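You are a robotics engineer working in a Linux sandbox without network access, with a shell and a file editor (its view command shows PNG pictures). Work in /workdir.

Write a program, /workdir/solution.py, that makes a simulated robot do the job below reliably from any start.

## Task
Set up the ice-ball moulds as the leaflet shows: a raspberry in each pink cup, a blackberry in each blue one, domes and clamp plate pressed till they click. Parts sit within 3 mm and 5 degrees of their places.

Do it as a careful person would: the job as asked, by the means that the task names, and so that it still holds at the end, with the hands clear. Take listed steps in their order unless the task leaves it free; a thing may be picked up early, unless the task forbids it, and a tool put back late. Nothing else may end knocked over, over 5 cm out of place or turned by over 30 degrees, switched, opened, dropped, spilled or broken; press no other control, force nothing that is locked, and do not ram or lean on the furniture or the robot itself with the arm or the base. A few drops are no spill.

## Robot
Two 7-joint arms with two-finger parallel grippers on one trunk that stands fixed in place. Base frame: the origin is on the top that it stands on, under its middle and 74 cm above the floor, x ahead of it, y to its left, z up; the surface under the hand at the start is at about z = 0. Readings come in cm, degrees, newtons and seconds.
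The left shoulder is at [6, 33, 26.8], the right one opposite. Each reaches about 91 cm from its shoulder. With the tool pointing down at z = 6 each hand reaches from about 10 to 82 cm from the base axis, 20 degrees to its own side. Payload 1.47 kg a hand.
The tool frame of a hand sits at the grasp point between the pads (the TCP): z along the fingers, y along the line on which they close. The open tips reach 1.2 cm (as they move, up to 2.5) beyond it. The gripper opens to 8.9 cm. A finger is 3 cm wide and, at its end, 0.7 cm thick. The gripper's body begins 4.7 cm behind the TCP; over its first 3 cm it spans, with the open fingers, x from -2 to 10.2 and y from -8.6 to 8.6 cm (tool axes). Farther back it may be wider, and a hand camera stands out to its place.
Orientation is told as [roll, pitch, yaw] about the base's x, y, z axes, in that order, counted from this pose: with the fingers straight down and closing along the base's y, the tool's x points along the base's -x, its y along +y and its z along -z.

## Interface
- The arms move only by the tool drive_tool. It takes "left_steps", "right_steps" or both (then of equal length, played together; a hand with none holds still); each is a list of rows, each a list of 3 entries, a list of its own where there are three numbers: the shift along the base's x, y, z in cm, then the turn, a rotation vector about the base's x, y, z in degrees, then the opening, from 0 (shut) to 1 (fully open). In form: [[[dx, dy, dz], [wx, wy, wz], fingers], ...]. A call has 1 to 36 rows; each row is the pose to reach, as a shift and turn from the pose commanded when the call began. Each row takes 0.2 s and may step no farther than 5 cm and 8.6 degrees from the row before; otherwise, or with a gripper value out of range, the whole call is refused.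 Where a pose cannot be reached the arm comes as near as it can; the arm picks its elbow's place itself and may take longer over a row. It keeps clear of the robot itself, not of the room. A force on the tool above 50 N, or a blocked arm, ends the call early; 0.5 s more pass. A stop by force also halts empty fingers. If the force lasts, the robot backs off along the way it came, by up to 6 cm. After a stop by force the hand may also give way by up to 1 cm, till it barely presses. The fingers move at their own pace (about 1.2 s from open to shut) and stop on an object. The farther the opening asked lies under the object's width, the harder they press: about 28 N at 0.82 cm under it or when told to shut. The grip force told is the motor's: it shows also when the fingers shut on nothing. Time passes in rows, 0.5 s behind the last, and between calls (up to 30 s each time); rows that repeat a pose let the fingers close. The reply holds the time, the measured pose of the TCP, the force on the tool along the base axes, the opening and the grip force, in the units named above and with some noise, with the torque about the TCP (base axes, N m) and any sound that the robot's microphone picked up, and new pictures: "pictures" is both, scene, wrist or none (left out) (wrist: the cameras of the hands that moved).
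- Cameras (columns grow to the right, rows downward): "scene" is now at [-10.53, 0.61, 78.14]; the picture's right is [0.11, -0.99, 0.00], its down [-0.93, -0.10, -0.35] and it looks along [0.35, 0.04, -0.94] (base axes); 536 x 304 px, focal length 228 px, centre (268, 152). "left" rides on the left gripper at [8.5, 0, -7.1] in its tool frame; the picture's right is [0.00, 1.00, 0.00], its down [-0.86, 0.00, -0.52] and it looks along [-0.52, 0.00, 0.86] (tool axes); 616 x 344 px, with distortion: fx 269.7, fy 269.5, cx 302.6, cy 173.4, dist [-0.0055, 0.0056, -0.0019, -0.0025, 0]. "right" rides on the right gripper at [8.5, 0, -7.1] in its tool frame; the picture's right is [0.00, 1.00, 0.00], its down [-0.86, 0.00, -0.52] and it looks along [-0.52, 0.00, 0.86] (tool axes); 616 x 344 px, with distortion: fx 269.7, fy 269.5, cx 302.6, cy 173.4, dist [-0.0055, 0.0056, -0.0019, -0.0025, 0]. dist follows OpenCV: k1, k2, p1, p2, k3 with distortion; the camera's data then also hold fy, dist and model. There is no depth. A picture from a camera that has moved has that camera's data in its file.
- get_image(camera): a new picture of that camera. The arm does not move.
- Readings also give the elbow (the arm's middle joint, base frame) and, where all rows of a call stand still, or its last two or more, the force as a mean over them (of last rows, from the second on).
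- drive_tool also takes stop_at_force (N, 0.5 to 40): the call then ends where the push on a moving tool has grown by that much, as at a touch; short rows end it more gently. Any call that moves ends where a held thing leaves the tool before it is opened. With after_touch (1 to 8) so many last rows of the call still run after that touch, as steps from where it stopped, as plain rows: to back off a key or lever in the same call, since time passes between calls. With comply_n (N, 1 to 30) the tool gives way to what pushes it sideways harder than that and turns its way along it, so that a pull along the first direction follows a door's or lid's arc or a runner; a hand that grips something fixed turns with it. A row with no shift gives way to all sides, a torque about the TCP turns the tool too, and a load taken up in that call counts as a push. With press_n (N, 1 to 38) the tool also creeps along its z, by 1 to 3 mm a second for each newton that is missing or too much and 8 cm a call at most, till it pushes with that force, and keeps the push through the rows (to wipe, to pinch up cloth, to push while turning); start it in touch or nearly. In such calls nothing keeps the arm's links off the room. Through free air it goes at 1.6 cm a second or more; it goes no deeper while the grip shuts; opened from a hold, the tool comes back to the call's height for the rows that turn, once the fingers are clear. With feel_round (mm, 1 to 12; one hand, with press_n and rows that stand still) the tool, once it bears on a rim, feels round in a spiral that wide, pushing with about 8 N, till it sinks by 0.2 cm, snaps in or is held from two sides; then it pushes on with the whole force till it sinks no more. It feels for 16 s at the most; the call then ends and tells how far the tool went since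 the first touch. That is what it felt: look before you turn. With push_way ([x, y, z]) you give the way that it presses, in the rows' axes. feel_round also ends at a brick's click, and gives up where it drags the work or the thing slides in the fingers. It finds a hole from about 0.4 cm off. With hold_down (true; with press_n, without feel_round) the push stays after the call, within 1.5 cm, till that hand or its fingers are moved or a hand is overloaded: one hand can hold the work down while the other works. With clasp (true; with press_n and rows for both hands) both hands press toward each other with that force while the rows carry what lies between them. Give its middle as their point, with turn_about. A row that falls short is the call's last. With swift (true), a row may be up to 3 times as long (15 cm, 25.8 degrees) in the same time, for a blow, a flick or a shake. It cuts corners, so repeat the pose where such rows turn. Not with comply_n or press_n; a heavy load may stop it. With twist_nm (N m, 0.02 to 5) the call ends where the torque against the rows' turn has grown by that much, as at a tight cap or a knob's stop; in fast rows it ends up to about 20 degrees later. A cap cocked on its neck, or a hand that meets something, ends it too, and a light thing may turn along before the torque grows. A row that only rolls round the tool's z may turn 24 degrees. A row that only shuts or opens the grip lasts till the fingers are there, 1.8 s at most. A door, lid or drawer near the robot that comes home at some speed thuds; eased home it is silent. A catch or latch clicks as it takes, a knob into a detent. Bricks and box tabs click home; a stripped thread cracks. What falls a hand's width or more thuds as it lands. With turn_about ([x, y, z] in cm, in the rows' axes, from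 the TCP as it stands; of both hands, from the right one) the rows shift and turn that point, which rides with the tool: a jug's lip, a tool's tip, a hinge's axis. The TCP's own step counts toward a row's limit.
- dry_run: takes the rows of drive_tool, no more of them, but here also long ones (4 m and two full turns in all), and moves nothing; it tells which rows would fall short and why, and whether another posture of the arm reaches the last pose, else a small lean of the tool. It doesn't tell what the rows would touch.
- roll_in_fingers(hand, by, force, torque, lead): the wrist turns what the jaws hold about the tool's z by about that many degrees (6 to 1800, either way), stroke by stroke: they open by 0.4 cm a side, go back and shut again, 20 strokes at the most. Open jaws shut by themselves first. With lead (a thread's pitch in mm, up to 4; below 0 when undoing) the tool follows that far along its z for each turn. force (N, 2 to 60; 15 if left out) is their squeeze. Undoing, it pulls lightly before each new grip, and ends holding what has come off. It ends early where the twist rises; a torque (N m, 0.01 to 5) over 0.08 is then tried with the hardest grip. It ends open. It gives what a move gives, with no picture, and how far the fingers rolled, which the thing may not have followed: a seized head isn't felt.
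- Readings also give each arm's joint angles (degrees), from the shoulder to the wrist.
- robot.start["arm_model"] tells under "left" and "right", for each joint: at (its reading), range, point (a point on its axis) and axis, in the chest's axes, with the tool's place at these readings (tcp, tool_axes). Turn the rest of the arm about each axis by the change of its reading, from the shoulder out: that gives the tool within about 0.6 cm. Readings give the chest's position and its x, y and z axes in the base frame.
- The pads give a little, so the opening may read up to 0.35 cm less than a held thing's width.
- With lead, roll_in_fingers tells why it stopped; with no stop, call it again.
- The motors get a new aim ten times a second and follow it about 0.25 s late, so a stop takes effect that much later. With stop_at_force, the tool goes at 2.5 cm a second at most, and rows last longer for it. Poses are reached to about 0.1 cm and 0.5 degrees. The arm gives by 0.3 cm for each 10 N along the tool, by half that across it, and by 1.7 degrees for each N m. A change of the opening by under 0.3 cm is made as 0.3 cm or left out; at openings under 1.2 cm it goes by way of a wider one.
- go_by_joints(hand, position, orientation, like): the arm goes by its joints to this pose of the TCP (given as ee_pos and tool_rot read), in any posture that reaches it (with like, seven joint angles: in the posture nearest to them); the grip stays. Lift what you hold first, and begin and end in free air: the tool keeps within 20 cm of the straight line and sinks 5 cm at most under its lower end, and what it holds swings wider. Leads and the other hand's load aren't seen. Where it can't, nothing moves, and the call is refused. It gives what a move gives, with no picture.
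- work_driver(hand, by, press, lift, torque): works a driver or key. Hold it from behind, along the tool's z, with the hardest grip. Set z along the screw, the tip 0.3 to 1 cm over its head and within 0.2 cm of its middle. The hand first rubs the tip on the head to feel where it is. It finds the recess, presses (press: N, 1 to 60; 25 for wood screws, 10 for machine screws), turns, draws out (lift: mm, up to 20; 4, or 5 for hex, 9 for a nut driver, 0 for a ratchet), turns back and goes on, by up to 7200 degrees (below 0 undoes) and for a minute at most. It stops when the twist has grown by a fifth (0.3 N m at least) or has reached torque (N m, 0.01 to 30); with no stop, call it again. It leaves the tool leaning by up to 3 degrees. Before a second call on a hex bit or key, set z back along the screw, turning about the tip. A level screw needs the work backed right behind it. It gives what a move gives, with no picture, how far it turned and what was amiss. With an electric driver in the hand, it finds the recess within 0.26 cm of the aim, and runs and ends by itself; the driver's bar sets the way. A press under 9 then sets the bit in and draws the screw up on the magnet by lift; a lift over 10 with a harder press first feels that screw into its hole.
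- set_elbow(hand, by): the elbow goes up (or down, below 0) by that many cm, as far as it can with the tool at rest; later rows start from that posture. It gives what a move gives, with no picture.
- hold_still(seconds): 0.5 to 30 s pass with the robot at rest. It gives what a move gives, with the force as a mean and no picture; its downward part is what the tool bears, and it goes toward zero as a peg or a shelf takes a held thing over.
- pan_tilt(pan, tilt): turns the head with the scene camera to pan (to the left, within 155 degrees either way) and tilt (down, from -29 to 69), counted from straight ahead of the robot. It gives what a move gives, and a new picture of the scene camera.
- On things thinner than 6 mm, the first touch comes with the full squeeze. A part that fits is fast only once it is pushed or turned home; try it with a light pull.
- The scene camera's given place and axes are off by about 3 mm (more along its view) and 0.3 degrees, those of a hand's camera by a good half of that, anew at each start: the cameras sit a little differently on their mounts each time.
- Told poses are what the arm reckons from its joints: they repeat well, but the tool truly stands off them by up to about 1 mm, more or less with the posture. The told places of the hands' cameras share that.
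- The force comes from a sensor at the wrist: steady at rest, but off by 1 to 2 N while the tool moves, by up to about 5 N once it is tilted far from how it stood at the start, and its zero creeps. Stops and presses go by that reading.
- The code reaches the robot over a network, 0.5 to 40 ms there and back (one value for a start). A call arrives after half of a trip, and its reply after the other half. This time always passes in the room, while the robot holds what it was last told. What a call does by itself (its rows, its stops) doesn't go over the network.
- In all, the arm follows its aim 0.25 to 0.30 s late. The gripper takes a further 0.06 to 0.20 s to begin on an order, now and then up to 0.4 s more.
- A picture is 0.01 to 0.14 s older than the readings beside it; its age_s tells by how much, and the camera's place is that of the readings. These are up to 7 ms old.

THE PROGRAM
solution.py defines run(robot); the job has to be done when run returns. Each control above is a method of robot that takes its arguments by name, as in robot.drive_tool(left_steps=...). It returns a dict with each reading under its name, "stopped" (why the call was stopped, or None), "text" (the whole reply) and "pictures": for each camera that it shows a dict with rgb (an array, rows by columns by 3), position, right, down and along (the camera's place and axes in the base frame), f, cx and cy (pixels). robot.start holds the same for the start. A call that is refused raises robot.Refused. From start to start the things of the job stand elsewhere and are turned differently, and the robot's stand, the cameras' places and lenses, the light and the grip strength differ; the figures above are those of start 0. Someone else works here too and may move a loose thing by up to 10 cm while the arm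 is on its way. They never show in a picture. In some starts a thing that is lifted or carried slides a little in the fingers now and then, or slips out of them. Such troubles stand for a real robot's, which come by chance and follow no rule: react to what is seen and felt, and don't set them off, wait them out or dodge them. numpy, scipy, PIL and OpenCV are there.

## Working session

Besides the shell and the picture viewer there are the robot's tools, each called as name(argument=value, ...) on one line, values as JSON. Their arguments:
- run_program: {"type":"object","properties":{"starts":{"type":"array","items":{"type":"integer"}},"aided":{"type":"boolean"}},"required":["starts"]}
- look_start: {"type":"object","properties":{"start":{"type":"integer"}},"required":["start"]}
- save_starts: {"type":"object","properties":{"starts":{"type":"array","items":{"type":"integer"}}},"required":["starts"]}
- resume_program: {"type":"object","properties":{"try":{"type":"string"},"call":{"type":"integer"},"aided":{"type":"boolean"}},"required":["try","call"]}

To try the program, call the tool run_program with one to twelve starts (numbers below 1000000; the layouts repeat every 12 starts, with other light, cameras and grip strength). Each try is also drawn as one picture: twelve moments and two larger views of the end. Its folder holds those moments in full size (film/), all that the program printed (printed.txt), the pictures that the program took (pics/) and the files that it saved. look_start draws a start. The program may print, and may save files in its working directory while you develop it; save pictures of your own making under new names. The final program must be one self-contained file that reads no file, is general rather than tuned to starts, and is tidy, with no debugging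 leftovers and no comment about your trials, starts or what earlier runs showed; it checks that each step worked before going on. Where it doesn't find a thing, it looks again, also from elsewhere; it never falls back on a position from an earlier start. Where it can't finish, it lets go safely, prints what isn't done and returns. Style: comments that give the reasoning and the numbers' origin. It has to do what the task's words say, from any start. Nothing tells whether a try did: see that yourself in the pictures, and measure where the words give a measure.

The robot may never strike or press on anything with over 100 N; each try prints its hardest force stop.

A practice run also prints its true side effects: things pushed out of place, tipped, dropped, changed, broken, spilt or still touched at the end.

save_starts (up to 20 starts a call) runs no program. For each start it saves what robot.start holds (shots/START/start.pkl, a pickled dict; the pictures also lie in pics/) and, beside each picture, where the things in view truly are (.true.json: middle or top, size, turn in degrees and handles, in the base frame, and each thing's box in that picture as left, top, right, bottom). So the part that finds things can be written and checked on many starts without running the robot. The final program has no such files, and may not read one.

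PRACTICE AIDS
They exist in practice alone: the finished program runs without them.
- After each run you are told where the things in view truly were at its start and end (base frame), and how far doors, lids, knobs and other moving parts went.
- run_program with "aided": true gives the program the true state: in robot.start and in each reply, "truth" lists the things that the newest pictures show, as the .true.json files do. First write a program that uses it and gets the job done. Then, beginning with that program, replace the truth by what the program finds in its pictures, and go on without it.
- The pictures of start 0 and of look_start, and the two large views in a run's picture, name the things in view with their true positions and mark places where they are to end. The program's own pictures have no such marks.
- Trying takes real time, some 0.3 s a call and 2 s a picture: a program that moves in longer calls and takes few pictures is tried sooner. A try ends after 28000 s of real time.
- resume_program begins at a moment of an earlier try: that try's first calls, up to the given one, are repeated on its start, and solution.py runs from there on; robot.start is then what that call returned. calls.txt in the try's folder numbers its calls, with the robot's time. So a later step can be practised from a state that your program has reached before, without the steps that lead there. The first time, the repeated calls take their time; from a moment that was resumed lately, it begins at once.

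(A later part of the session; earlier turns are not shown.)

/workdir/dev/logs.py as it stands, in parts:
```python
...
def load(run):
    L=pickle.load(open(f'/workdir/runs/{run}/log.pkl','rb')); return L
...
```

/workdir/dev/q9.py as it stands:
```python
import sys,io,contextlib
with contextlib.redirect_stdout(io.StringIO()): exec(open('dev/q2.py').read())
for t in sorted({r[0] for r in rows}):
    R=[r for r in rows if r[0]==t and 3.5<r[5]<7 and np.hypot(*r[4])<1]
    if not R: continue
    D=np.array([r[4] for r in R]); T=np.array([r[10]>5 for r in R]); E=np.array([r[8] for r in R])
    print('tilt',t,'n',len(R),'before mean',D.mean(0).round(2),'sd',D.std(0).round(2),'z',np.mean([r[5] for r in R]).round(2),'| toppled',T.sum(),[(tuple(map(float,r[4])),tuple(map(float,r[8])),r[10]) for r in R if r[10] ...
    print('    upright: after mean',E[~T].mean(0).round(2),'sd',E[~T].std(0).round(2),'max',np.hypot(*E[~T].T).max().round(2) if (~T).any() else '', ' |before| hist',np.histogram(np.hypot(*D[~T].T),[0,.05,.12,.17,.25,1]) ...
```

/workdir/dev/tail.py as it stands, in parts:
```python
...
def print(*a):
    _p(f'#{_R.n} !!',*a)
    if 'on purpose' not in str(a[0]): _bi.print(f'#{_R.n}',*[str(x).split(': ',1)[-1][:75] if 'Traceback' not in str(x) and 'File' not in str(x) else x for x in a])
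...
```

```bash
cd /workdir && sed -n 1640,2080p solution.py
```

```text
        outward = (seat.place - self.map.tray.place)[:2] / length(WELLS[0])
        for station in found:
            # From beyond the tray's middle, the post would hide a well from the camera.
            if seat.shape is not PLATE:
                station.cost += 2.5 * ramp(outward @ station.axes[:2, 0], 0.3, -0.9)
        return found

    def standing_room(self, hand, part, grip):
        """Where to stand up a part that was gripped as it lay: a station, and the part there."""
        held, room = in_frame(part, grip.place, grip.axes), self.map.room
        yaws = np.arange(0, 360, 15.0)
        axes = tool_axes(yaws, 0 * yaws + righting(part, grip)[0])
        # It comes down on the edge of its foot; if it leans by less than 45, it falls upright.
        corners = np.vstack(held.hulls()) @ np.swapaxes(axes, -1, -2)
        offsets = -(axes @ held.middle) * (1, 1, 0) - corners[..., 2:].min(1) * UP
        drums = self.map.obstacles(but=part)
        space = self.space(hand, part.shape.gape, drums, floor=-9, alone=True)
        spots = room.grid(7).reshape(-1, 3)
        spots = spots[(drum_gaps(spots, drums + MAST) > part.shape.spot[3] + 3)
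                      & (room.gaps(spots) > 15) & room.on_table(spots, 10)]
        # Within 20 of the mast or an arm's foot, the hand could not come at it from every side.
        cramped = ramp(drum_gaps(spots, MAST + self.feet), 20, 0)
        for spot in spots[np.argsort(length(spots - part.place) + 100 * cramped)[:12]]:
            found = self.stations(hand, space, spot + offsets, axes, station_place(0, axes))
            if found:
                best = min(found, key=lambda station: station.cost_from(grip.posture))
                yaw = from_frame(held, best.place, best.axes).yaw
                return best, Thing(part.kind, spot, rz(yaw), score=0.4, doubt=1.0)
        return None

    def choose_righting(self, thing):
        """Like `choose`, for a part that is not upright.

        The hand swings by 85 degrees at the most, so an inverted cup takes two goes.  So does a
        part in a tight place, which is first carried off in any grip that there is room for.
        """
        # With a tilt below zero, the camera sees which end of a cup is its mouth.
        grips = [(grip.cost + tilt / 30 - 10 * righting(thing, grip)[1], hand, grip)
                 for hand, tilt in product(HANDS, TILTS + (-30,))
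                 for grip in self.grips(hand, thing, tilt)]
        for _, hand, grip in sorted(grips, key=lambda entry: entry[0])[:10]:
            if self.standing_room(hand, thing, grip):
                return hand, thing, grip
        return None

    def choose(self, seat):
        """The hand, part and grip with which picking up and setting down are easiest, or None."""
        best, least, settings, things = None, np.inf, {}, self.map.of_kind(seat.kind)
        for thing in things:
            if thing.stance != UPRIGHT:
                return self.choose_righting(thing)
        things = [thing for thing in things if thing.perched] or things   # it is in the way
        lean = seat.shape.lean
        tilts = {tilt: abs(tilt - lean) / 12 + 6 * (abs(tilt) < lean) for tilt in TILTS}
        for tilt, thing, hand in product(sorted(tilts, key=tilts.get), things, HANDS):
            cost = (tilts[tilt] + 2 * (1 - thing.score) + thing.doubt + 1.5 * (hand != self.hand)
                    + 4 * self.map.mistakes(thing))
            for grip in self.grips(hand, thing, tilt) if cost < least else ():
                # A round part is held alike from whichever side it is taken.
                turn = thing.shape.slab and round(heading(grip.axes[:, 1]) - thing.yaw) % 90
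                if (hand, tilt, turn) not in settings:
                    held = in_frame(thing, grip.place, grip.axes)
                    settings[hand, tilt, turn] = self.settings(hand, held, seat, but=thing)
                total = cost + grip.cost + min((setting.cost_from(grip.posture) for setting
                                                in settings[hand, tilt, turn]), default=np.inf)
                if total < least:
                    best, least = (hand, thing, grip), total
        return best

    # ----------------------------------------------------------------------------- short moves

    def lower(self, place, axes, step=0.5):
        """Goes to a pose, `step` in a row, and stops at a touch; returns whether there was one."""
        body = self.body
        if self.way_out is None:
            self.way_out = body.pose(self.hand)[0]
        stopped = body.drive(self.hand, place, axes, step=step, stop_at_force=TOUCH)
        if stopped and self.held:
            self.check_hold()
        if 'out of reach' in body.readings['text']:
            raise Blocked(f'the {self.hand} hand does not get there')
        return bool(stopped)

    def rise(self):
        """Goes back up the way that the hand came down."""
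        if self.way_out is not None:
            place, self.way_out = self.way_out, None
            self.body.drive(self.hand, place, step=1.5)

    def release(self):
        self.body.drive(self.hand, width=self.gape, rest=2)
        self.held = None

    def squeezes(self, count):
        """Readings of the grip force: a faint one drowns in their 0.3 N of noise."""
        yield self.body.squeeze(self.hand)
        for _ in range(count - 1):
            self.body.drive(self.hand)
            yield self.body.squeeze(self.hand)

    def check_hold(self):
        """Raises Trouble if the fingers no longer feel the part.  Empty ones read 0.2 N at most."""
        if self.held.shape is BERRY:
            holds = any(squeeze > 0.35 for squeeze in self.squeezes(8))
        else:
            holds = self.body.squeeze(self.hand) > 5
        if not holds:
            kind, self.held = self.held.kind, None
            self.map.fumbled.add(kind)
            raise Trouble(f'the {kind} is not in the fingers')

    # ----------------------------------------------------------------------------- picking up

    def pinpoint(self, view, thing, span, fallen=False):
        """The part's exact pose in a close picture, or None if it is not there."""
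        others = [other for other in self.map.stack() + self.map.loose if other is not thing]
        blockers, thing = drums_of(others, 'solids'), thing.upright()
        found, share = fit(view, [thing], blockers,
                           level_freedoms(span, 7 * span * bool(thing.shape.slab)))
        # A part shows some 0.8 of its edges in its true pose, and up to 0.5 in a wrong one.
        if fallen and share < 0.6 and thing.shape in ON_SIDE and not thing.perched:
            lying, more = fit_on_side(view, thing, blockers)
            if more > max(share + 0.08, 0.47):
                return lying
        if fallen and thing.shape is CUP and not shows_bowl(view, found):
            found.stance = INVERTED
        return found if share > 0.3 else None

    def sight(self, thing):
        """Looks down on the part that the hand has come for, and corrects its place in the map."""
        view = self.picture(self.hand)
        cover = view.cover.copy()
        self.look(view)
        view.cover = cover
        near = [other for other in self.map.of_kind(thing.kind)
                if length((other.middle - thing.middle)[:2]) < 2.2 + thing.toppled]
        if not near:   # someone may have moved it; missed here twice, it needs another view
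            self.map.mistaken.append(thing.place)
            trouble = Blocked if self.map.mistakes(thing) > 1 else Trouble
            raise trouble(f'the {thing.kind} is not where it was seen')
        part = self.pinpoint(view, near[0], 1.0, fallen=thing.kind in self.map.fumbled)
        self.map.loose.remove(near[0])
        if not part:
            self.map.mistaken.append(near[0].place)
            raise Blocked(f'what was taken for a {thing.kind} does not look like one from close by')
        if thing.toppled and part.shape is ON_SIDE[CUP]:
            # Seen flatter than 30 degrees, mouth and foot look alike; the earlier look then holds.
            ray, top = view.eye - part.middle, part.axes[:, 2]
            if abs(top @ ray) < 0.5 * length(ray) and top @ thing.axes[:, 2] < 0:
                part = part.on_side(part.yaw + 180)
        self.map.loose.append(part)
        if part.stance != thing.stance or part.toppled * abs(wrapped(part.yaw - thing.yaw)) > 20:
            raise Trouble(f'the {thing.kind} is {part.stance} and needs another grip')
        return part

    def close_on(self, shape):
        """Grips firmly, or a berry just enough: it weighs 0.05 N, and 7 N would dent it."""
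        body, hand = self.body, self.hand
        if shape is not BERRY:
            body.drive(hand, width=shape.width - 0.9, rest=3)
            return body.squeeze(hand) > 5 and abs(body.width(hand) - shape.width) < 0.25
        # A berry is 1.9 to 2.2 across and gives 1 N for each half millimetre.  The fingers make
        # so small a step only by way of a wider opening.
        for width in np.arange(2.21, 1.75, -0.05):
            body.drive(hand, width=2.7, rest=1)
            body.drive(hand, width=width, rest=3)
            squeeze = body.squeeze(hand)
            if squeeze > 1.2 or squeeze > 0.35 and np.mean(list(self.squeezes(4))) > 0.7:
                return True
        return False

    def pick(self, seat):
        body = self.body
        choice = self.choose(seat)
        if not choice:
            self.look_closer([thing.place for thing in self.map.of_kind(seat.kind)])
            raise Trouble(f'no hand has room to bring a {seat.kind} to its place')
        hand, thing, grip = choice
        self.hand, self.gape, self.trying = hand, thing.shape.gape, (hand, grip.posture)
        self.take(hand)
        body.drive(hand, width=self.gape)
        self.go(hand, grip.posture)

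        part = self.sight(thing)
        turn = rz(wrapped(part.yaw - thing.yaw, 90) * bool(part.shape.slab or part.toppled))
        place, axes = part.place + turn @ (grip.place - thing.place), turn @ grip.axes
        way = np.linspace(station_place(place, axes), place, 4)
        postures, reached = body.arms[hand].solve(np.tile(body.joints(hand), (4, 1)), way, axes)
        if not reached.all() or self.grip_space(hand, part).slack(postures).min() < -0.3:
            raise Blocked(f'there is no room for the hand at the {part.kind}')
        body.drive(hand, way[0], axes)
        if self.lower(place, axes):
            self.map.fumbled.add(part.kind)
            raise Blocked(f'the hand was stopped on its way down to the {part.kind}')

        # Seen flat from between the fingers, its place is less exact than from above; still less
        # so if it has fallen and leans on something.
        between = part if part.toppled else self.pinpoint(self.picture(hand), part, 0.8)
        play = 1.0 if part.kind in self.map.fumbled and part.shape is not BERRY else 0.5
        if not between or length(between.place - part.place) > play:
            raise Blocked(f'the {part.kind} is not between the fingers')
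        if not self.close_on(part.shape):
            self.map.fumbled.add(part.kind)
            raise Blocked(f'the fingers did not close on the {part.kind} as they should')
        self.map.loose.remove(part)
        self.source = Station(0, grip.posture, place, axes), part
        self.held = in_frame(part, *body.pose(hand))
        self.held.place[1] = 0   # the fingers centre it
        self.rise()
        self.check_hold()

    def put_back(self):
        """Stands the held part on the table again.  Let go, it stands upright."""
        hand, (grip, part) = self.hand, self.source
        if part.kind in self.map.fumbled and part.shape is not BERRY:   # it may have lain badly
            grip, part = self.standing_room(hand, part, grip) or self.source
        self.take(hand)
        self.go(hand, grip.posture)
        self.body.drive(hand, station_place(grip.place, grip.axes), grip.axes)
        if self.lower(station_place(grip.place, grip.axes, 2), grip.axes):
            raise Trouble(f'the place to put the {part.kind} back on is not free')
        self.lower(grip.place + 0.15 * UP, grip.axes, GENTLE)
        self.gape = self.held.shape.gape
        self.release()
        self.source = None
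        self.map.loose.append(part)
        self.rise()

    # ----------------------------------------------------------------------------- setting down

    def measure_plate(self, view):
        """Measures how the held plate has slid and turned in the fingers."""
        place, axes = self.body.pose(self.hand)
        sink, shift = np.r_[UP, 0, 0, 0], np.r_[np.cross(axes[:, 1], UP), 0, 0, 0]
        spin, lean = np.r_[0, 0, 0, UP], np.r_[0, 0, 0, axes[:, 1]]
        found = from_frame(self.held, place, axes)
        for freedoms in ([0.8 * sink, 0.4 * shift, 9 * spin],
                         [0.2 * sink, 0.2 * shift, spin, 5 * lean]):
            found, share = fit(view, [found], [], freedoms)
        if share > 0.4:
            self.held = in_frame(found, place, axes)

    def aim(self, part):
        """Looks at the tray; returns the held part's seat and the tool's pose there."""
        view = self.picture(self.hand)
        self.check_hold()
        if part.shape is PLATE:
            self.measure_plate(view)
        now = from_frame(self.held, *self.body.pose(self.hand))
        view.hide(now.hulls(), wholly=True)
        if not self.map.track_tray(view):
            self.map.tray.doubt = LOST
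            raise Blocked('the tray is not to be seen under the hand')
        seat = self.map.seated(part)
        turn = wrapped(now.yaw - seat.yaw, 90) if part.shape is PLATE else 0
        return (seat, *carrying_pose(self.held, release_place(self.held, seat), rz(now.yaw - turn)))

    def carry(self, seat):
        """Takes the held part to a station over its seat."""
        hand = self.hand
        found = sorted(self.settings(hand, self.held, seat),
                       key=lambda station: station.cost_from(self.body.joints(hand)))
        if not found:
            self.trying = hand, self.source[0].posture
            raise Misfit(f'held as it is, the {seat.kind} cannot be brought to its place')
        self.trying = hand, found[0].posture
        self.take(hand)
        # A berry is not carried over the other cups: from a wrong one it could not be taken back.
        shunned = [(*cup.place[:2], 2.2, 0, 99) for cup in self.map.stack() if seat.shape is BERRY
                   and cup.shape is CUP and length((cup.place - seat.place)[:2]) > 2]
        try:
            self.go(hand, found[0].posture, shunned=shunned)
        except Blocked:
            self.go(hand, found[0].posture)

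    def enter(self, shape, place, axes, feel):
        """Lowers the held part the last bit, by touch; returns whether it has got in."""
        body, hand = self.body, self.hand
        if shape is BERRY:
            touched = self.lower(place, axes, GENTLE)
            if body.pose(hand)[0][2] > place[2] + 0.9:   # the fingers stand on the cup's rim
                return False
            if touched:
                body.drive(hand, body.pose(hand)[0] + 0.15 * UP)
            return True
        # A part that stops half as high as the rim or peg that it has to pass is caught on that.
        caught, clicks = place[2] + {CUP: 0.55, DOME: 0.4, PLATE: 0.6}[shape], body.clicks
        for _ in range(1 + (shape is CUP)):   # a cup that only brushed the rim then goes on
            if not self.lower(place - 0.4 * UP, axes, GENTLE):
                return False
            if body.pose(hand)[0][2] < caught:
                return True
        # A round part may then feel its way in.  The plate must not: it would push the domes over.
        if feel and shape is not PLATE:
            body.drive(hand, rest=2, press_n=8, feel_round=4, push_way=[0, 0, -1])
            self.check_hold()
        return body.pose(hand)[0][2] < caught or body.clicks > clicks

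    def set_down(self, part):
        body, hand, shape = self.body, self.hand, part.shape
        expected = self.map.seated(part)
        self.carry(expected)
        seat, place, axes = self.aim(part)
        if length(seat.place - expected.place) > 1.5:
            raise Trouble('the tray has been moved')
        body.drive(hand, np.r_[place[:2], body.pose(hand)[0][2]], axes)

        # It is aimed again from just above the rim, or the spouts, that it has to pass.
        hover = {CUP: 1.9, BERRY: 2.2, DOME: 1.5, PLATE: 2.7}[shape] * UP
        clicks = body.clicks
        for attempt in range(3):
            if self.lower(place + hover, axes):
                raise Misfit(f'the {part.kind} met something above its place')
            expected, (seat, place, axes) = seat, self.aim(part)
            if length(seat.place - expected.place) > 0.8:
                raise Trouble('the tray has been moved')
            self.lower(place + hover, axes)
            # Inside a cup the fingers open no more than they must.
            self.gape = body.width(hand) + (0.35 if shape is BERRY else 1.3)
            # It feels only once: a part that has slid in the fingers may be in, and drag the tray.
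            if self.enter(shape, place, axes, feel=attempt == 0):
                break
        else:
            raise Misfit(f'the {part.kind} does not go down into its place')
        if shape in (DOME, PLATE):
            self.press(clicks)
        self.release()
        if shape is BERRY:
            # Open fingers that rub on the bowl would lift the light cup, so they close again as
            # soon as they are above the berry's steep sides.
            body.drive(hand, body.pose(hand)[0] + 0.3 * UP)
            body.drive(hand, width=self.gape - 0.3, rest=1)
        self.rise()
        if not self.look_after(part, clicked=shape in (DOME, PLATE)):
            raise Trouble(f'the {part.kind} is not to be seen in its place')

    def press(self, clicks):
        """Presses the held part straight down, ever harder, until it clicks."""
        body, hand = self.body, self.hand
        unloaded = body.force(hand)
        for force in (10, 16, 22, 28, 33, 38, 38):
            if body.clicks > clicks:
                return
            # Under load the arm bends sideways, 0.015 for each newton, and would drag the tray.
            sideways = (body.force(hand) - unloaded) * (1, 1, 0)
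            body.drive(hand, body.pose(hand)[0] + 0.015 * sideways, rest=4, press_n=force,
                       push_way=[0, 0, -1])
        if body.clicks == clicks:
            raise Misfit(f'the {self.held.kind} did not click')

    def look_after(self, part, clicked=False, fallen=False):
        """Looks down from the hand that has just held the part; returns whether that is set up.

        A berry that has fallen into its cup is as it should be.  Anything else that has fallen
        counts as loose, to be taken again and set down properly.
        """
        self.body.drive(self.hand, width=FULL_WIDTH)
        view = self.picture(self.hand)
        if clicked or self.map.shows_seated(view, part):
            if not fallen or part.shape is BERRY:
                self.map.laid.append(part)
            elif part.shape is DOME:   # too pale to be found on the tray by its silhouette
                self.map.loose.append(replace(self.map.seated(part), perched=True))
        self.look(view)
        return part in self.map.laid

    # ----------------------------------------------------------------------------- the steps

    def recover(self, trouble):
        """Gets the hand up and clear after a trouble, so that the step can start over."""
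        if isinstance(trouble, Blocked):
            self.failed.append(self.trying)
        if self.held:
            with suppress(Trouble):
                self.check_hold()
        if not self.held and self.way_out is not None:
            self.release()
        self.rise()
        if self.held and isinstance(trouble, Misfit):
            self.put_back()

    def bring(self, part):
        """Does one step of the leaflet, starting over where something goes wrong."""
        trouble = None
        for _ in range(16):
            try:
                if trouble:
                    self.recover(trouble)
                if self.source and not self.held:   # it has left the fingers, right here
                    self.source = None
                    if self.look_after(part, fallen=True):
                        return
                self.find('tray')
                if not self.held:
                    self.find(part.kind)
                    self.pick(self.map.seated(part))
                if self.held.stance != UPRIGHT:
                    raise Misfit(f'the {part.kind} has to be turned first')
                self.set_down(part)
                self.source = None
                return
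            except NotFound:
                raise
            except Trouble as new:
                trouble = new
                print(f'{part.kind}: {trouble}')
        raise Trouble(f'the {part.kind} could not be put in its place')

    def leave(self):
        """Lets go of what is held, where it came from, and takes both hands clear."""
        with suppress(Trouble):
            self.recover(Misfit())
        for hand in HANDS if self.map.room.table else ():
            with suppress(Trouble):
                self.park(hand)


def leaflet_steps():
    """The parts in the leaflet's order, with their poses in the tray's frame.

    Seen from before the leaflet, pink is far right and near left, blue on the other diagonal.
    """
    layers = ((('pink cup', 'blue cup'), WELL_FLOOR), (('raspberry', 'blackberry'), BERRY_SEAT),
              (('dome', 'dome'), DOME_SEAT))
    return [Thing(kinds[well % 2], np.r_[WELLS[well], z]) for kinds, z in layers
            for well in range(4)] + [Thing('clamp plate', PLATE_SEAT * UP)]


STEPS = leaflet_steps()


def run(robot):
    job = Job(robot)
    try:
        job.find_all()
        for part in STEPS:
            job.bring(part)
    except Trouble as trouble:
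        left = ', '.join(part.kind for part in STEPS if part not in job.map.laid)
        print(f'Stopped, as {trouble}.  Not done: {left}.')
    job.leave()
```

```bash
cd /workdir && python3 dev/q9.py 056 2>&1 | tail -10; echo ----; cat dev/q2.py; echo ----; python3 dev/q2.py 056 2>&1 | tail -20; echo ----; cat runs/056_start127/printed.txt | tail -20; ls runs/056_start127 runs/055_start126; cat dev/logs.py
```

```text
numpy/_core/_methods.py:180: RuntimeWarning: invalid value encountered in divide
  arrmean = um.true_divide(arrmean, div, out=arrmean,
numpy/_core/_methods.py:211: RuntimeWarning: invalid value encountered in divide
  ret = um.true_divide(
tilt 35 n 9 before mean [0.04 0.03] sd [0.11 0.11] z 4.96 | toppled 0 []
    upright: after mean [-0.01  0.01] sd [0.06 0.06] max 0.14  |before| hist [2 3 2 0 2]  toppled [0 0 0 0 0]
tilt 45 n 2 before mean [0. 0.] sd [0.1 0.1] z 4.9 | toppled 0 []
    upright: after mean [0. 0.] sd [0. 0.] max 0.0  |before| hist [0 0 2 0 0]  toppled [0 0 0 0 0]
tilt 55 n 1 before mean [0. 0.] sd [0. 0.] z 5.0 | toppled 1 [((0.0, 0.0), (-0.1, -0.1), 93)]
    upright: after mean [nan nan] sd [nan nan] max   |before| hist [0 0 0 0 0]  toppled [1 0 0 0 0]
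----
exec(open('dev/logs.py').read().split("if __name__=='__main__' and len")[0])
import glob,re
rows=[]
for run in sorted(g for a in sys.argv[1:] for g in glob.glob(f'runs/{a}_*')):
    L=load(run[5:]); D=open(run+'/detail.txt').read()
    for m in re.finditer(r'#(\d+) seated (\w+berry) (\w+) shown (\S+) colour (\S+)',D):
        n=int(m[1]); k=max(i for i in range(n) if not isinstance(L[i][2],str) and L[i][2].get('pictures'))
        h=hand_of(L[n][1]); g=re.findall(r'gentle \w+berry (\w+) over (\S+)',D[:m.start()])
        def near(r,P,name): 
            c=[t for t in r['truth'] if name in t['name'] and 'dish' not in t['name']]
            return min(c,key=lambda t:np.hypot(*(np.array(t['centre'])-P)[:2]))
        try: P=np.array(L[n][2][h+'_ee_pos']); A=Rotation.from_euler('xyz',L[k][2][h+'_tool_rot'],degrees=True).as_matrix()@FINGERS_DOWN; P=P+2.5*A[:,2]; b0=near(L[k][2],P,'berry'); b1=near(L[n][2],P,'berry'); c=near(L[n][2],P,'cup')
        except ValueError: print(run[-2:],n,'no truth',m[3]); continue
        F=np.array([np.cross(A[:,1],UP),A[:,1]])[:,:2]
        d=lambda b:np.round(F@(np.array(b['centre'])-c['centre'])[:2],1)
        rows.append((round(np.degrees(np.arcsin(A[2,0]))/5)*5,run[-2:],n,m[2][:4],d(b0),b0['centre'][2],b0['tilt'],'->',d(b1),b1['centre'][2],b1['tilt'],'col',m[5],g and g[-1][0][0],g and round(float(g[-1][1])+.4,2)))
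rows.sort(key=lambda r:r[:3])
for t in sorted({r[0] for r in rows}):
    R=[r for r in rows if r[0]==t]; print('tilt',t,'n',len(R),'toppled',sum(r[10]>5 for r in R),'off',sum(np.hypot(*r[8])>.29 for r in R),'touch',[r[-1] for r in R if r[-2]=='T'],'mincol',min(r[12] for r in R))
    for r in R:
        if r[10]>5 or np.hypot(*r[8])>.2 or r[6]>2: print('   ',*r[1:])
----
tilt 35 n 10 toppled 1 off 1 touch [] mincol 0.00
    25 176 rasp [-21.2  30.8] 1.6 0 -> [21.5  4.3] 1.0 94 col 0.00 [] []
tilt 45 n 2 toppled 0 off 0 touch [] mincol 0.76
tilt 55 n 1 toppled 1 off 0 touch [0.12] mincol 1.00
    25 274 rasp [0. 0.] 5.0 94 -> [-0.1 -0.1] 2.1 93 col 1.00 T 0.12
----
#382 END t=649 cpu 43
runs/055_start126:
calls.txt
film
film.png
pics
printed.txt
solution.py

runs/056_start127:
calls.txt
detail.txt
film
film.png
log.pkl
pics
printed.txt
solution.py
exec(open('dev/t7.py').read().split("if __name__")[0])
def load(run):
    L=pickle.load(open(f'/workdir/runs/{run}/log.pkl','rb')); return L
def full(rep):
    rep=dict(rep); rep['pictures']={c:dict(p,rgb=cv2.imdecode(p['rgb'],1)) for c,p in rep.get('pictures',{}).items()}; return rep
def hand_of(kw): return kw.get('hand') or ('left' if 'left_steps' in kw else 'right')
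def show(L,a,b):
    for n in range(a,b+1):
        name,kw,r=L[n]
        if isinstance(r,str): print(n,name,'REFUSED',r); continue
        h=hand_of(kw); rows=kw.get(h+'_steps')
        print(n,name[:5],h[0],f"t{r.get('time_s',0):.1f}",(f'rows {len(rows)} d{np.round(rows[-1][0],2)} ask {rows[-1][2]*8.88:.2f}' if rows else ''),{k:v for k,v in kw.items() if k not in(h+'_steps','hand','like','position','orientation')},'->',r.get(h+'_ee_pos'),'F',r.get(h+'_ft_force'),'w',r.get(h+'_gripper_width'),r.get(h+'_finger_force'),r.get('heard',''),(r.get('stopped') or '')[:70])
def pics(L,ns,cols=3,scale=1,crop=None):
    ims=[]
    for n in ns:
        for c,p in L[n][2].get('pictures',{}).items():
            im=np.ascontiguousarray(cv2.imdecode(p['rgb'],1)[...,::-1])
            if crop: im=np.ascontiguousarray(im[crop[1]:crop[3],crop[0]:crop[2]])
            cv2.putText(im,f'{n}{c[0]}',(4,14),0,0.5,(0,255,255),1); ims.append(im)
    mont(ims,'view/a.png',cols,scale)
def truth_things(rep):
    return [(t,Thing(NAMES[t['name']],np.r_[t['centre'][:2],t['centre'][2]-t['size'][2]/2],rz(t['yaw']))) for t in rep.get('truth',[]) if t['name'] in NAMES]
if __name__=='__main__' and len(sys.argv)>2:
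    L=load(sys.argv[1])
    if sys.argv[2]=='show': show(L,int(sys.argv[3]),int(sys.argv[4]))
    if sys.argv[2]=='pics': pics(L,[int(a) for a in sys.argv[5:]],int(sys.argv[3]),float(sys.argv[4]))
```

```bash
cd /workdir && cat dev/q11.py; echo ----; cat dev/q12.py; echo ----; cat dev/tail.py; echo ---; cat dev/chk.py; echo ---; cat dev/chk2.py; echo ---; cat dev/chk3.py; echo ---; cat dev/ends.py
```

```text
"""the release of berries: widths and grip forces after opening, re-closing and rising"""
exec(open('dev/logs.py').read().split("if __name__=='__main__' and len")[0])
import glob
for run in sorted(g for a in sys.argv[1:] for g in glob.glob(f'runs/{a}_*')):
    L=load(run[5:])
    for n in range(3,len(L)-5):
        name,kw,rep=L[n]
        if name!='drive_tool' or isinstance(rep,str): continue
        h='left' if 'left_steps' in kw else 'right'; rows=kw[h+'_steps']; w=rows[-1][2]*FULL_WIDTH
        prev=L[n-1]
        if len(rows)==3 and 2.15<w<2.65 and rep[h+'_ee_pos'][2]<6 and not isinstance(prev[2],str) and 'stop_at_force' not in kw and len(L[n+1][1].get(h+'_steps',[]))==2 and L[n+1][1][h+'_steps'][0][2]*FULL_WIDTH<w:
            t=[r[2]['truth'] for r in L[n:n+6] if not isinstance(r[2],str) and r[2].get('pictures') and 'truth' in r[2]]
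            p=np.array(rep[h+'_ee_pos']); b=min([x for x in t[0] if 'berry' in x['name']],key=lambda x:length(np.array(x['centre'][:2])-p[:2])) if t and any('berry' in x['name'] for x in t[0]) else {}
            print(run[9:],n,' | '.join(f"{L[k][2][h+'_gripper_width']:.2f} {L[k][2][h+'_finger_force']:4.1f}" for k in range(n-1,n+3)),'Fz',[L[k][2][h+'_ft_force'][2] for k in range(n-1,n+2)],'tilt',b.get('tilt',0),b.get('centre',[0,0,0])[2])
----
"""berries that topple or shift after they were seated"""
exec(open('dev/logs.py').read().split("if __name__=='__main__' and len")[0])
import glob,re
tot=0
for run in sorted(g for a in sys.argv[1:] for g in glob.glob(f'runs/{a}_*')):
    L=load(run[5:]); D=open(run+'/detail.txt').read(); steps=[(int(a),b) for a,b in re.findall(r'#(\d+) t=\d+ === (\w+)',D)]
    state={}
    for n,(name,kw,r) in enumerate(L):
        if isinstance(r,str) or not r.get('pictures') or 'truth' not in r: continue
        cups=[t for t in r['truth'] if 'cup' in t['name'] and abs(t['centre'][2]-2.2)<.11]
        tray=[t for t in r['truth'] if 'tray' in t['name']]
        if not tray: continue
        for b in r['truth']:
            if 'large' in b['name'] and 2<b['centre'][2]<2.5:
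                c=[c for c in cups if length(np.subtract(c['centre'],b['centre'])[:2])<1]
                if not c: continue
                k=int(((heading(np.subtract(c[0]['centre'],tray[0]['centre']))-tray[0]['yaw'])%360)//90); d=np.subtract(b['centre'],c[0]['centre'])[:2].round(1)
                if k in state and abs(state[k][1]-b.get('tilt',0))>8: print(run[5:],b['name'][6:],state[k],'->',n,b['tilt'],d,[s for s in steps if s[0]<n][-1],'steps',sum(s[0]<n for s in steps))
                state[k]=(n,b.get('tilt',0),d)
    tot+=sum(v[0]>steps[-1][0] for v in state.values())
print('seen during the last step',tot)
----
# ---- dev only: logging of calls, truth and fits
import pickle as _pk, time as _tm, traceback as _tb, os as _os, builtins as _bi
_NAMES={'blue mould cup':'blue cup','pink mould cup':'pink cup','frosted dome':'dome','large blackberry':'blackberry','large raspberry':'raspberry','teal clamp plate':'clamp plate','white mould tray':'tray'}
_D=[]
def _p(*a): _D.append(' '.join(map(str,a)))
def print(*a):
    _p(f'#{_R.n} !!',*a)
    if 'on purpose' not in str(a[0]): _bi.print(f'#{_R.n}',*[str(x).split(': ',1)[-1][:75] if 'Traceback' not in str(x) and 'File' not in str(x) else x for x in a])
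class _Rec:
    def __init__(s,r): s._r=r; s.start=r.start; s.Refused=r.Refused; s.log=[('start',{},s._slim(r.start))]; s.truth=r.start.get('truth',[]); s.n=0; s.t=0
    def _slim(s,rep):
        rep=dict(rep); rep.pop('text',0); rep['pictures']={c:dict(p,rgb=cv2.imencode('.png',p['rgb'])[1]) for c,p in (rep.get('pictures') or {}).items()}; return rep
    def __getattr__(s,name):
        def call(**kw):
            s.n+=1
            try: rep=getattr(s._r,name)(**kw)
            except s.Refused as e:
                s.log.append((name,kw,str(e))); _p(f'   #{s.n} REFUSED',name,str(e)[:200]); raise
            s.log.append((name,kw,s._slim(rep)))
            s.t=rep.get('time_s',s.t)
            if rep.get('pictures') and 'truth' in rep: s.truth=rep['truth']
            h=kw.get('hand') or ('left' if 'left_steps' in kw else 'right')
            odd=[f'{k}={str(v)[:90]}' for k,v in rep.items() if v and (k in('stopped','heard') or 'reach' in k or 'short' in k)]
            if name=='go_by_joints':
                a=Arm(s.start,h); c=a.centres(np.array([rep[h+'_joint angles'],kw['like']]),np.zeros((1,4))); d=length(c[0]-c[1]).max()
                if d>4: odd.append(f"POSTURE off {d:.0f}cm like {np.round(kw['like'])} by {np.round(np.array(rep[h+'_joint angles'])-kw['like'])}")
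            if 'feel_round' in kw: odd.append('FEEL '+str(rep.get(f'the {h} tool went since the first touch')))
            if odd or 'press_n' in kw: _p(f'   #{s.n}',name[:5],kw.get('press_n',''),rep[h+'_ee_pos'],'F',rep[h+'_ft_force'],'w',rep[h+'_gripper_width'],*[o.replace('the force on the tool changed by as much as was asked','touch').split('; the comm')[0] for o in odd])
            return rep
        return call
def _err(t):
    c=[x for x in _R.truth if _NAMES.get(x['name'])==t.kind]
    if not c: return ''
    x=min(c,key=lambda x:length(np.array(x['centre'][:2])-t.place[:2])); mid=t.place+t.axes[:,2]*x['size'][2]/2
    return f"err {np.round(mid-x['centre'],2)}"+(f" yaw {wrapped(t.yaw-x['yaw'],90):.1f}" if t.shape.slab else '')+(f" TILT {x['tilt']}" if x.get('tilt',0)>2 else '')
def _wrap(owner,name,after=None,before=None):
    f=owner[name] if isinstance(owner,dict) else getattr(owner,name)
    def g(*a,**k):
        if before: before(*a,**k)
        r=f(*a,**k)
        if after: after(r,*a,**k)
        return r
    if isinstance(owner,dict): owner[name]=g
    else: setattr(owner,name,g)
_wrap(globals(),'fit_on_side',lambda r,*a:_p(f'     #{_R.n} on side {r[1]:.2f} yaw {r[0].yaw:.0f}',_err(r[0])))
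_wrap(globals(),'fit',lambda r,v,th,*a:0 if th[0].toppled else _p(f'     #{_R.n} fit {r[0].kind} {r[1]:.2f} s{v.scale(r[0].place):.0f} d{np.round(r[0].place-th[0].place,2)}'+(f' dyaw {wrapped(r[0].yaw-th[0].yaw):.1f}' if r[0].shape.slab else ''),_err(r[0]) if r[1]>.3 else '') if r[1]>0 else 0)
_wrap(Job,'choose',lambda r,s,seat:r and _p(f'  #{_R.n} choose',r[0],r[1].place.round(1),f'score {r[1].score:.2f} cost {r[2].cost:.1f} tilt {np.degrees(np.arcsin(r[2].axes[2,0])):.0f}',r[2].posture.round(),_err(r[1])))
_wrap(Job,'bring',before=lambda s,p:_p(f'#{_R.n} t={_R.t:.0f} ===',p.kind,p.place))
def _inhand(r,s,v):
    c=[x for x in _R.truth if _NAMES.get(x['name'])==s.held.kind]; P,A=s.body.pose(s.hand); now=from_frame(s.held,P,A)
    if not c: return
    x=min(c,key=lambda x:length(np.array(x['centre'])-now.place)); mid=now.place+now.axes[:,2]*x['size'][2]/2
    _p(f'     #{_R.n} inhand true-believed (tool)',np.round((x['centre']-mid)@A,2),'tilt',x.get('tilt',0))
_wrap(Job,'aim',_inhand)
_wrap(Job,'close_on',lambda r,s,sh:_p(f'     #{_R.n} closed ask {s.body.asked[s.hand]:.2f}',s.body.width(s.hand),s.body.squeeze(s.hand),r))
_wrap(Job,'lower',lambda r,s,place,axes,step=.5:_p(f'     #{_R.n} gentle',s.held and s.held.kind,r,f'over {s.body.pose(s.hand)[0][2]-place[2]-.4:.2f}') if step<.5 else 0)
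def _seated(r,m,v,part):
    h,rad=part.shape.patch; c,sh=v.share(COLOURS[part.kind],m.seated(part).place+np.vstack([circle(rad*k,h,16) for k in(.75,1)]))
    _p(f'     #{_R.n} seated {part.kind} {r} shown {sh.mean():.2f} colour {c[sh].mean() if sh.any() else 0:.2f}')
_wrap(Map,'shows_seated',_seated)
_wrap(Scout,'survey',lambda r,s,*e:_p(f'  #{_R.n} survey done; missing',s.map.missing(),[(t.kind,*t.place[:2].round(1).tolist(),round(float(t.score),2),round(float(t.doubt),1)) for t in s.map.loose]))
_wrap(Route,'postures',lambda r,*a:_p(f'  #{_R.n} route',r and len(r)) if r is None or len(r)>2 else 0)
_run=run
def run(robot):
    global _R
    _R=_Rec(robot); t=_tm.process_time()
    try: _run(_R)
    except Exception: print(_tb.format_exc()[-700:])
    finally:
        print(f'END t={_R.t:.0f} cpu {_tm.process_time()-t:.0f}')
        open('detail.txt','w').write('\n'.join(_D)+'\n'); _pk.dump(_R.log,open('log.pkl','wb'))
---
"""chk.py NNN 'start x y yaw; ...' : for each try, the close picture that shows all four berries best, cropped round the tray"""
import sys,glob,json,numpy as np,cv2
sys.path.insert(0,'/workdir/dev'); import build; S=build.module()
tiles=[]
for item in sys.argv[2].split(';'):
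    s,x,y,yaw=item.split(); c=np.array([float(x),float(y),0]); W=c+np.c_[S.WELLS,np.full(4,2.3)]@S.rz(float(yaw)).T
    best=None
    for f in sorted(glob.glob(f'runs/{sys.argv[1]}_start{s}/pics/*t.json')):
        p=json.load(open(f)); eye,axes=S.told_pose(p)
        if S.length(eye-c)>30: continue
        p['rgb']=cv2.imread(f[:-4]+'png')[...,::-1]; v=S.View(p,eye,axes,.1); v.tell_colours(c+S.circle(16,0,200))
        sc=[]
        for w in W:
            pts=w+np.vstack([S.circle(r,0,12) for r in(.3,.6)]); k=[(lambda a:(a[0]*a[1]).mean())(v.share(col,pts)) for col in('red','black')]
            ring=w+S.circle(2.75,1.2,24); q=[(lambda a:(a[0]*a[1]).mean())(v.share(col,ring)) for col in('pink','blue')]
            sc.append(max(k[0]*min(1,2*q[0]),k[1]*min(1,2*q[1])))
        t=sum(sc)+2*min(sc)
        if best is None or t>best[0]: best=t,v,f,sc
    t,v,f,sc=best; px=v.project(W); m=px.mean(0); r=1.0*S.length(px-m).max()+3.4*v.scale(c)
    M=np.c_[np.eye(2)*160/r,160-m*160/r]; im=cv2.warpAffine(np.uint8(v.rgb[...,::-1]),M,(320,320),flags=cv2.INTER_CUBIC)
    cv2.putText(im,f'{s} #{f.split("/")[-1][:3]}',(4,16),0,.55,(0,255,255),2); tiles.append(im); print(s,f[-16:],np.round(sc,2))
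while len(tiles)%4: tiles.append(0*tiles[0])
cv2.imwrite('view/a.png',np.vstack([np.hstack(tiles[i:i+4]) for i in range(0,len(tiles),4)]))
---
"""chk2.py NNN 'start x y; ...' : the last close pictures of one well before its dome, cropped"""
import sys,glob,json,numpy as np,cv2
sys.path.insert(0,'/workdir/dev'); import build; S=build.module()
tiles=[]
for item in sys.argv[2].split(';'):
    s,x,y=item.split(); w=np.array([float(x),float(y),2.3]); best=None
    for f in sorted(glob.glob(f'runs/{sys.argv[1]}_start{s}/pics/*t.json')):
        p=json.load(open(f)); eye,axes=S.told_pose(p)
        if S.length(eye-w)>27 or S.length((eye-w)[:2])>7: continue
        p['rgb']=cv2.imread(f[:-4]+'png')[...,::-1]; v=S.View(p,eye,axes,.1); v.tell_colours(w*(1,1,0)+S.circle(16,0,200))
        pts=w+np.vstack([S.circle(r,0,12) for r in(.3,.6)]); k=[(lambda a:(a[0]*a[1]).mean())(v.share(col,pts)) for col in('red','black')]
        ring=w+S.circle(2.3,1.0,24); q=[(lambda a:(a[0]*a[1]).mean())(v.share(col,ring)) for col in('pink','blue')]
        t=max(k[0]*q[0],k[1]*q[1])
        if best is None or t>best[0]: best=t,v,f
    t,v,f=best; m=v.project(w+1.3*S.UP); r=4*v.scale(w)
    im=cv2.warpAffine(np.uint8(v.rgb[...,::-1]),np.c_[np.eye(2)*80/r,80-m*80/r],(160,160),flags=cv2.INTER_CUBIC)
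    im=np.uint8(255*(im/255)**.7); cv2.drawMarker(im,tuple(int(a) for a in 80+(v.project(w)-m)*80/r),(0,255,0),0,8)
    cv2.putText(im,f'{s} #{f.split("/")[-1][:3]}',(4,14),0,.45,(0,255,255),1); tiles.append(im)
while len(tiles)%6: tiles.append(0*tiles[0])
cv2.imwrite('view/b.png',np.vstack([np.hstack(tiles[i:i+6]) for i in range(0,len(tiles),6)]))
---
"""chk3.py NNN 'start x y; ...' : one row of close crops of a well, through time"""
import sys,glob,json,numpy as np,cv2
sys.path.insert(0,'/workdir/dev'); import build; S=build.module()
rows=[]
for item in sys.argv[2].split(';'):
    s,x,y,a=item.split(); w=np.array([float(x),float(y),2.3]); tiles=[]
    for f in sorted(glob.glob(f'runs/{sys.argv[1]}_start{s}/pics/*t.json')):
        p=json.load(open(f)); eye,axes=S.told_pose(p)
        if int(f.split('/')[-1][:3])<int(a) or S.length(eye-w)>27 or S.length((eye-w)[:2])>13: continue
        p['rgb']=cv2.imread(f[:-4]+'png')[...,::-1]; v=S.View(p,eye,axes,.1)
        if not v.shows(w[None])[0]: continue
        g=S.lattice(np.linspace(3.3,-3.3,130),np.linspace(3.3,-3.3,130),[0])+w; px=np.float32(v.project(g)).reshape(130,130,2)
        im=cv2.remap(np.uint8(v.rgb[...,::-1]),px[...,0],px[...,1],cv2.INTER_CUBIC); im=np.uint8(255*(im/255)**.7)
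        cv2.circle(im,(65,65),24,(0,255,0),1); cv2.putText(im,f'{s} #{f.split("/")[-1][:3]}',(4,14),0,.45,(0,255,255),1); tiles.append(im)
    tiles=tiles[:10]
    while len(tiles)<10: tiles.append(0*tiles[0])
    rows.append(np.hstack(tiles))
cv2.imwrite('view/b.png',np.vstack(rows))
---
import sys,pickle,glob,numpy as np
for run in sorted(glob.glob(f'/workdir/runs/{sys.argv[1]}_*')):
    L=pickle.load(open(run+'/log.pkl','rb')); out={}
    for n,(nm,kw,r) in enumerate(L):
        if isinstance(r,str) or not r.get('pictures') or not r.get('truth'): continue
        T=r['truth']; tray=[t for t in T if 'tray' in t['name']]
        if not tray: continue
        tr=tray[0]; a=np.radians(tr['yaw']); R=np.array([[np.cos(a),-np.sin(a)],[np.sin(a),np.cos(a)]])
        for t in T:
            if 'berry' in t['name'] and 'dish' not in t['name'] and 1.9<t['centre'][2]<2.6:
                cups=[c for c in T if 'cup' in c['name'] and np.hypot(*(np.array(c['centre'])-t['centre'])[:2])<2]
                if cups:
                    w=tuple(np.sign(R.T@(np.array(t['centre'])-tr['centre'])[:2]))
                    out[w]=(t['name'][6],round(float(np.hypot(*(np.array(cups[0]['centre'])-t['centre'])[:2])),2),t['centre'][2])
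    print(run[-7:],*out.values())
```

```bash
cd /workdir && cat > dev/q13.py <<'EOF'
"""where the tray truly is through a logged run"""
exec(open('dev/logs.py').read().split("if __name__=='__main__' and len")[0])
import re
run=sys.argv[1]; L=load(run); D=open(f'runs/{run}/detail.txt').read(); steps=[(int(a),b) for a,b in re.findall(r'#(\d+) t=\d+ === (\w+)',D)]
last=None
for n,(name,kw,r) in enumerate(L):
    if isinstance(r,str) or not r.get('pictures'): continue
    for t in r.get('truth',[]):
        if 'tray' in t['name']:
            k=(*t['centre'][:2],t['yaw'])
            if k!=last: print(n,k,[s for s in steps if s[0]<=n][-1:]); last=k
EOF
python3 dev/q13.py 056_start127; head -c 1500 runs/055_start126/calls.txt; for s in 125 126 127; do echo == $s; cat runs/055_start$s/printed.txt | head; done
```

```text
0 (29.0, -7.6, 79.0) []
61 (29.8, -7.2, 79.0) [(61, 'pink')]
288 (29.8, -7.1, 79.0) [(288, 'dome')]
1 1.1 s drive_tool
2 1.9 s drive_tool
3 3.0 s pan_tilt
4 9.4 s go_by_joints
5 11.8 s go_by_joints
6 14.5 s go_by_joints
7 16.0 s go_by_joints
8 17.3 s pan_tilt
9 19.0 s pan_tilt
10 21.1 s pan_tilt
11 23.0 s drive_tool
12 25.6 s go_by_joints
13 26.4 s drive_tool
14 27.5 s drive_tool
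15 29.5 s go_by_joints
16 30.3 s drive_tool
17 31.5 s drive_tool
18 33.1 s go_by_joints
19 33.9 s drive_tool
20 37.7 s drive_tool
21 40.0 s go_by_joints
22 40.8 s drive_tool
23 41.9 s drive_tool
24 46.3 s drive_tool
25 47.0 s drive_tool
26 49.1 s drive_tool
27 51.1 s drive_tool
28 53.6 s go_by_joints
29 54.4 s drive_tool
30 56.1 s drive_tool
31 59.9 s drive_tool
32 60.7 s drive_tool
33 61.6 s drive_tool
34 65.3 s drive_tool
35 66.9 s drive_tool
36 68.9 s drive_tool
37 70.1 s drive_tool
38 70.8 s drive_tool
39 74.5 s drive_tool
40 76.0 s go_by_joints
41 76.8 s drive_tool
42 78.0 s drive_tool
43 82.5 s drive_tool
44 83.3 s drive_tool
45 85.4 s drive_tool
46 87.4 s drive_tool
47 89.6 s go_by_joints
48 90.3 s drive_tool
49 91.2 s drive_tool
50 94.6 s drive_tool
51 95.4 s drive_tool
52 96.3 s drive_tool
53 100.0 s drive_tool
54 101.6 s drive_tool
55 103.5 s drive_tool
56 104.7 s drive_tool
57 105.5 s drive_tool
58 110.0 s go_by_joints
59 111.2 s drive_tool
60 113.6 s go_by_joints
61 115.9 s go_by_joints
62 117.8 s go_by_joints
63 120.5 s go_by_joints
64 122.0 s drive_tool
65 123.3 s drive_tool
66 127.9 s drive_tool
67 128.8 s drive_tool
68 130.1 s drive_tool
69 132.2 s drive_tool
70 134.4 s drive_tool
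7== 125
pink cup: the pink cup is not in the fingers
== 126
pink cup: the pink cup is not between the fingers
pink cup: the pink cup is not where it was seen
== 127
```

```bash
cd /workdir && awk '/=== pink/{c++} c==1' runs/056_start127/detail.txt | cut -c1-200 | head -50; python3 dev/logs.py 056_start127 show 44 62 | cut -c1-220
```

```text
#15 t=29 === pink cup [4.3 4.3 0.4]
  #15 choose left [ 11.8 -11.1   0. ] score 0.90 cost 0.6 tilt 0 [ 83.   3.  -0. 131.   0.  46.  -7.] err [ 0.56 -0.09  0.  ]
     #21 fit tray 0.76 s9 d[-0.03  0.12  0.  ] dyaw -0.1 err [0.1  0.03 0.05] yaw -0.3
     #21 fit pink cup 0.89 s13 d[ 0.02 -0.04  0.  ] err [-0.01  0.01  0.  ]
     #24 fit pink cup 0.51 s20 d[-0.03  0.08  0.  ] err [-0.04  0.09  0.  ]
     #25 closed ask 4.86 5.76 28.1 True
     #28 fit tray 0.64 s11 d[-0.12 -0.    0.  ] dyaw -0.3 err [-0.02  0.03  0.05] yaw -0.6
     #28 inhand true-believed (tool) [-0.01  0.02 -0.02] tilt 0
     #31 fit tray 0.59 s14 d[ 0.04 -0.03  0.  ] dyaw 0.2 err [ 0.02 -0.01  0.05] yaw -0.3
     #31 inhand true-believed (tool) [0.03 0.03 0.02] tilt 0
   #33 drive  [32.34, -12.69, 3.77] F [0.3, -0.3, 0.6] w 5.76 stopped=stopped in row 16 (left hand): touch; the 
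     #33 gentle pink cup True over -0.01
     #37 seated pink cup True shown 1.00 colour 1.00
     #37 fit tray 0.57 s11 d[-0.03  0.01  0.  ] dyaw -0.2 err [-0.01  0.    0.05] yaw -0.6
#37 t=71 === blue cup [-4.3  4.3  0.4]
  #37 choose left [49.6  9.2  0. ] score 0.88 cost 0.1 tilt 0 [ 29.  12.  -0. 119.  -0.  48.  14.] err [0.28 0.35 0.  ]
  #38 route 3
     #42 fit tray 0.58 s7 d[-0.18 -0.29  0.  ] dyaw 0.4 err [-0.19 -0.29  0.05] yaw -0.2
     #42 fit blue cup 0.81 s13 d[ 0.02 -0.03  0.  ] err [-0.07  0.06  0.  ]
     #45 fit blue cup 0.59 s20 d[-0.06 -0.01  0.  ] err [-0.13  0.05  0.  ]
     #46 closed ask 4.86 5.8 23.4 True
     #50 fit tray 0.67 s12 d[-0.03 -0.13  0.  ] dyaw 0.3 err [-0.04 -0.13  0.05] yaw -0.3
     #50 inhand true-believed (tool) [0.06 0.01 0.04] tilt 0
     #53 fit tray 0.50 s15 d[ 0.01 -0.    0.  ] dyaw -0.0 err [-0.03 -0.13  0.05] yaw -0.3
     #53 inhand true-believed (tool) [ 0.13  0.01 -0.04] tilt 0
   #55 drive  [34.07, -4.38, 4.61] F [-0.3, 0.3, -0.1] w 5.8 stopped=stopped in row 10 (left hand): touch; the 
     #55 gentle blue cup True over 0.84
   #56 drive  [34.07, -4.38, 4.58] F [-0.2, 0.4, -0.3] w 5.8 stopped=stopped in row 3 (left hand): touch; the c
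     #56 gentle blue cup True over 0.81
   #57 drive 8 [34.89, -3.7, 3.77] F [3.2, 0.9, 6.6] w 5.8 FEEL [0.81, 0.68, 0.0]
     #61 seated blue cup True shown 1.00 colour 0.84
     #61 fit tray 0.53 s12 d[0.81 0.59 0.  ] dyaw 0.3 err [-0.02  0.06  0.05] yaw -0.1
44 drive l t85.3 rows 19 d[ 0.01  0.   -9.39] ask 7.50 {'stop_at_force': 4.0} -> [49.28, 8.86, 3.37] F [-0.1, 0.0, -0.2] w 7.49 0.0  
45 drive l t86.0 rows 1 d[0. 0. 0.] ask 7.50 {'pictures': 'wrist'} -> [49.27, 8.87, 3.36] F [-0.1, 0.1, 0.0] w 7.49 0.0  
46 drive l t88.1 rows 4 d[0. 0. 0.] ask 4.86 {} -> [49.28, 8.86, 3.37] F [-0.1, -0.2, 0.5] w 5.8 23.4  
47 drive l t90.0 rows 7 d[-0.06  0.    9.45] ask 4.86 {} -> [49.21, 8.86, 12.86] F [-0.2, 0.2, -0.8] w 5.8 23.7  
48 go_by l t91.3  {} -> [38.18, 0.87, 17.49] F [0.1, 0.0, -0.6] w 5.8 22.9  
49 go_by l t92.5  {} -> [34.08, -4.32, 12.7] F [-0.3, 0.1, -0.7] w 5.8 23.5  
50 drive l t93.3 rows 1 d[0. 0. 0.] ask 4.86 {'pictures': 'wrist'} -> [34.1, -4.29, 12.71] F [-0.2, 0.1, -0.7] w 5.8 23.3  
51 drive l t94.1 rows 1 d[-0.03 -0.09  0.  ] ask 4.86 {} -> [34.08, -4.39, 12.67] F [-0.4, 0.1, -0.4] w 5.8 23.6  
52 drive l t97.6 rows 15 d[-0.01  0.01 -7.  ] ask 4.86 {'stop_at_force': 4.0} -> [34.05, -4.35, 5.66] F [-0.4, 0.1, -0.4] w 5.8 23.4  
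53 drive l t98.4 rows 1 d[0. 0. 0.] ask 4.86 {'pictures': 'wrist'} -> [34.04, -4.34, 5.63] F [-0.2, 0.0, -0.6] w 5.8 23.0  
54 drive l t99.2 rows 1 d[ 0.04 -0.04  0.04] ask 4.86 {'stop_at_force': 4.0} -> [34.06, -4.38, 5.73] F [-0.1, 0.1, -0.6] w 5.8 23.2  
55 drive l t101.7 rows 16 d[ 0.02  0.   -2.36] ask 4.86 {'stop_at_force': 4.0} -> [34.07, -4.38, 4.61] F [-0.3, 0.3, -0.1] w 5.8 23.2  stopped in row 10 (left hand): the force on the tool changed by as muc
56 drive l t102.7 rows 9 d[ 0.01  0.   -1.24] ask 4.86 {'stop_at_force': 4.0} -> [34.07, -4.38, 4.58] F [-0.2, 0.4, -0.3] w 5.8 23.5  stopped in row 3 (left hand): the force on the tool changed by as much
57 drive l t111.1 rows 3 d[0. 0. 0.] ask 4.86 {'press_n': 8, 'feel_round': 4, 'push_way': [0, 0, -1]} -> [34.89, -3.7, 3.77] F [3.2, 0.9, 6.6] w 5.8 23.3  
58 drive l t113.0 rows 3 d[0. 0. 0.] ask 7.10 {} -> [34.88, -3.69, 3.77] F [-0.2, 0.0, 0.1] w 7.13 0.1  
59 drive l t114.8 rows 6 d[-0.8 -0.7  8.9] ask 7.10 {} -> [33.64, -4.35, 12.3] F [-0.2, 0.2, 0.0] w 7.13 0.1  
60 drive l t115.9 rows 1 d[0. 0. 0.] ask 8.88 {} -> [33.65, -4.36, 12.31] F [0.0, 0.1, 0.0] w 8.87 0.0  
61 drive l t116.6 rows 1 d[0. 0. 0.] ask 8.88 {'pictures': 'wrist'} -> [33.65, -4.36, 12.31] F [-0.1, 0.0, 0.1] w 8.87 0.0  
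62 go_by l t120.1  {} -> [49.44, 37.57, 26.28] F [-0.2, 0.0, 0.0] w 8.87 0.0  
```

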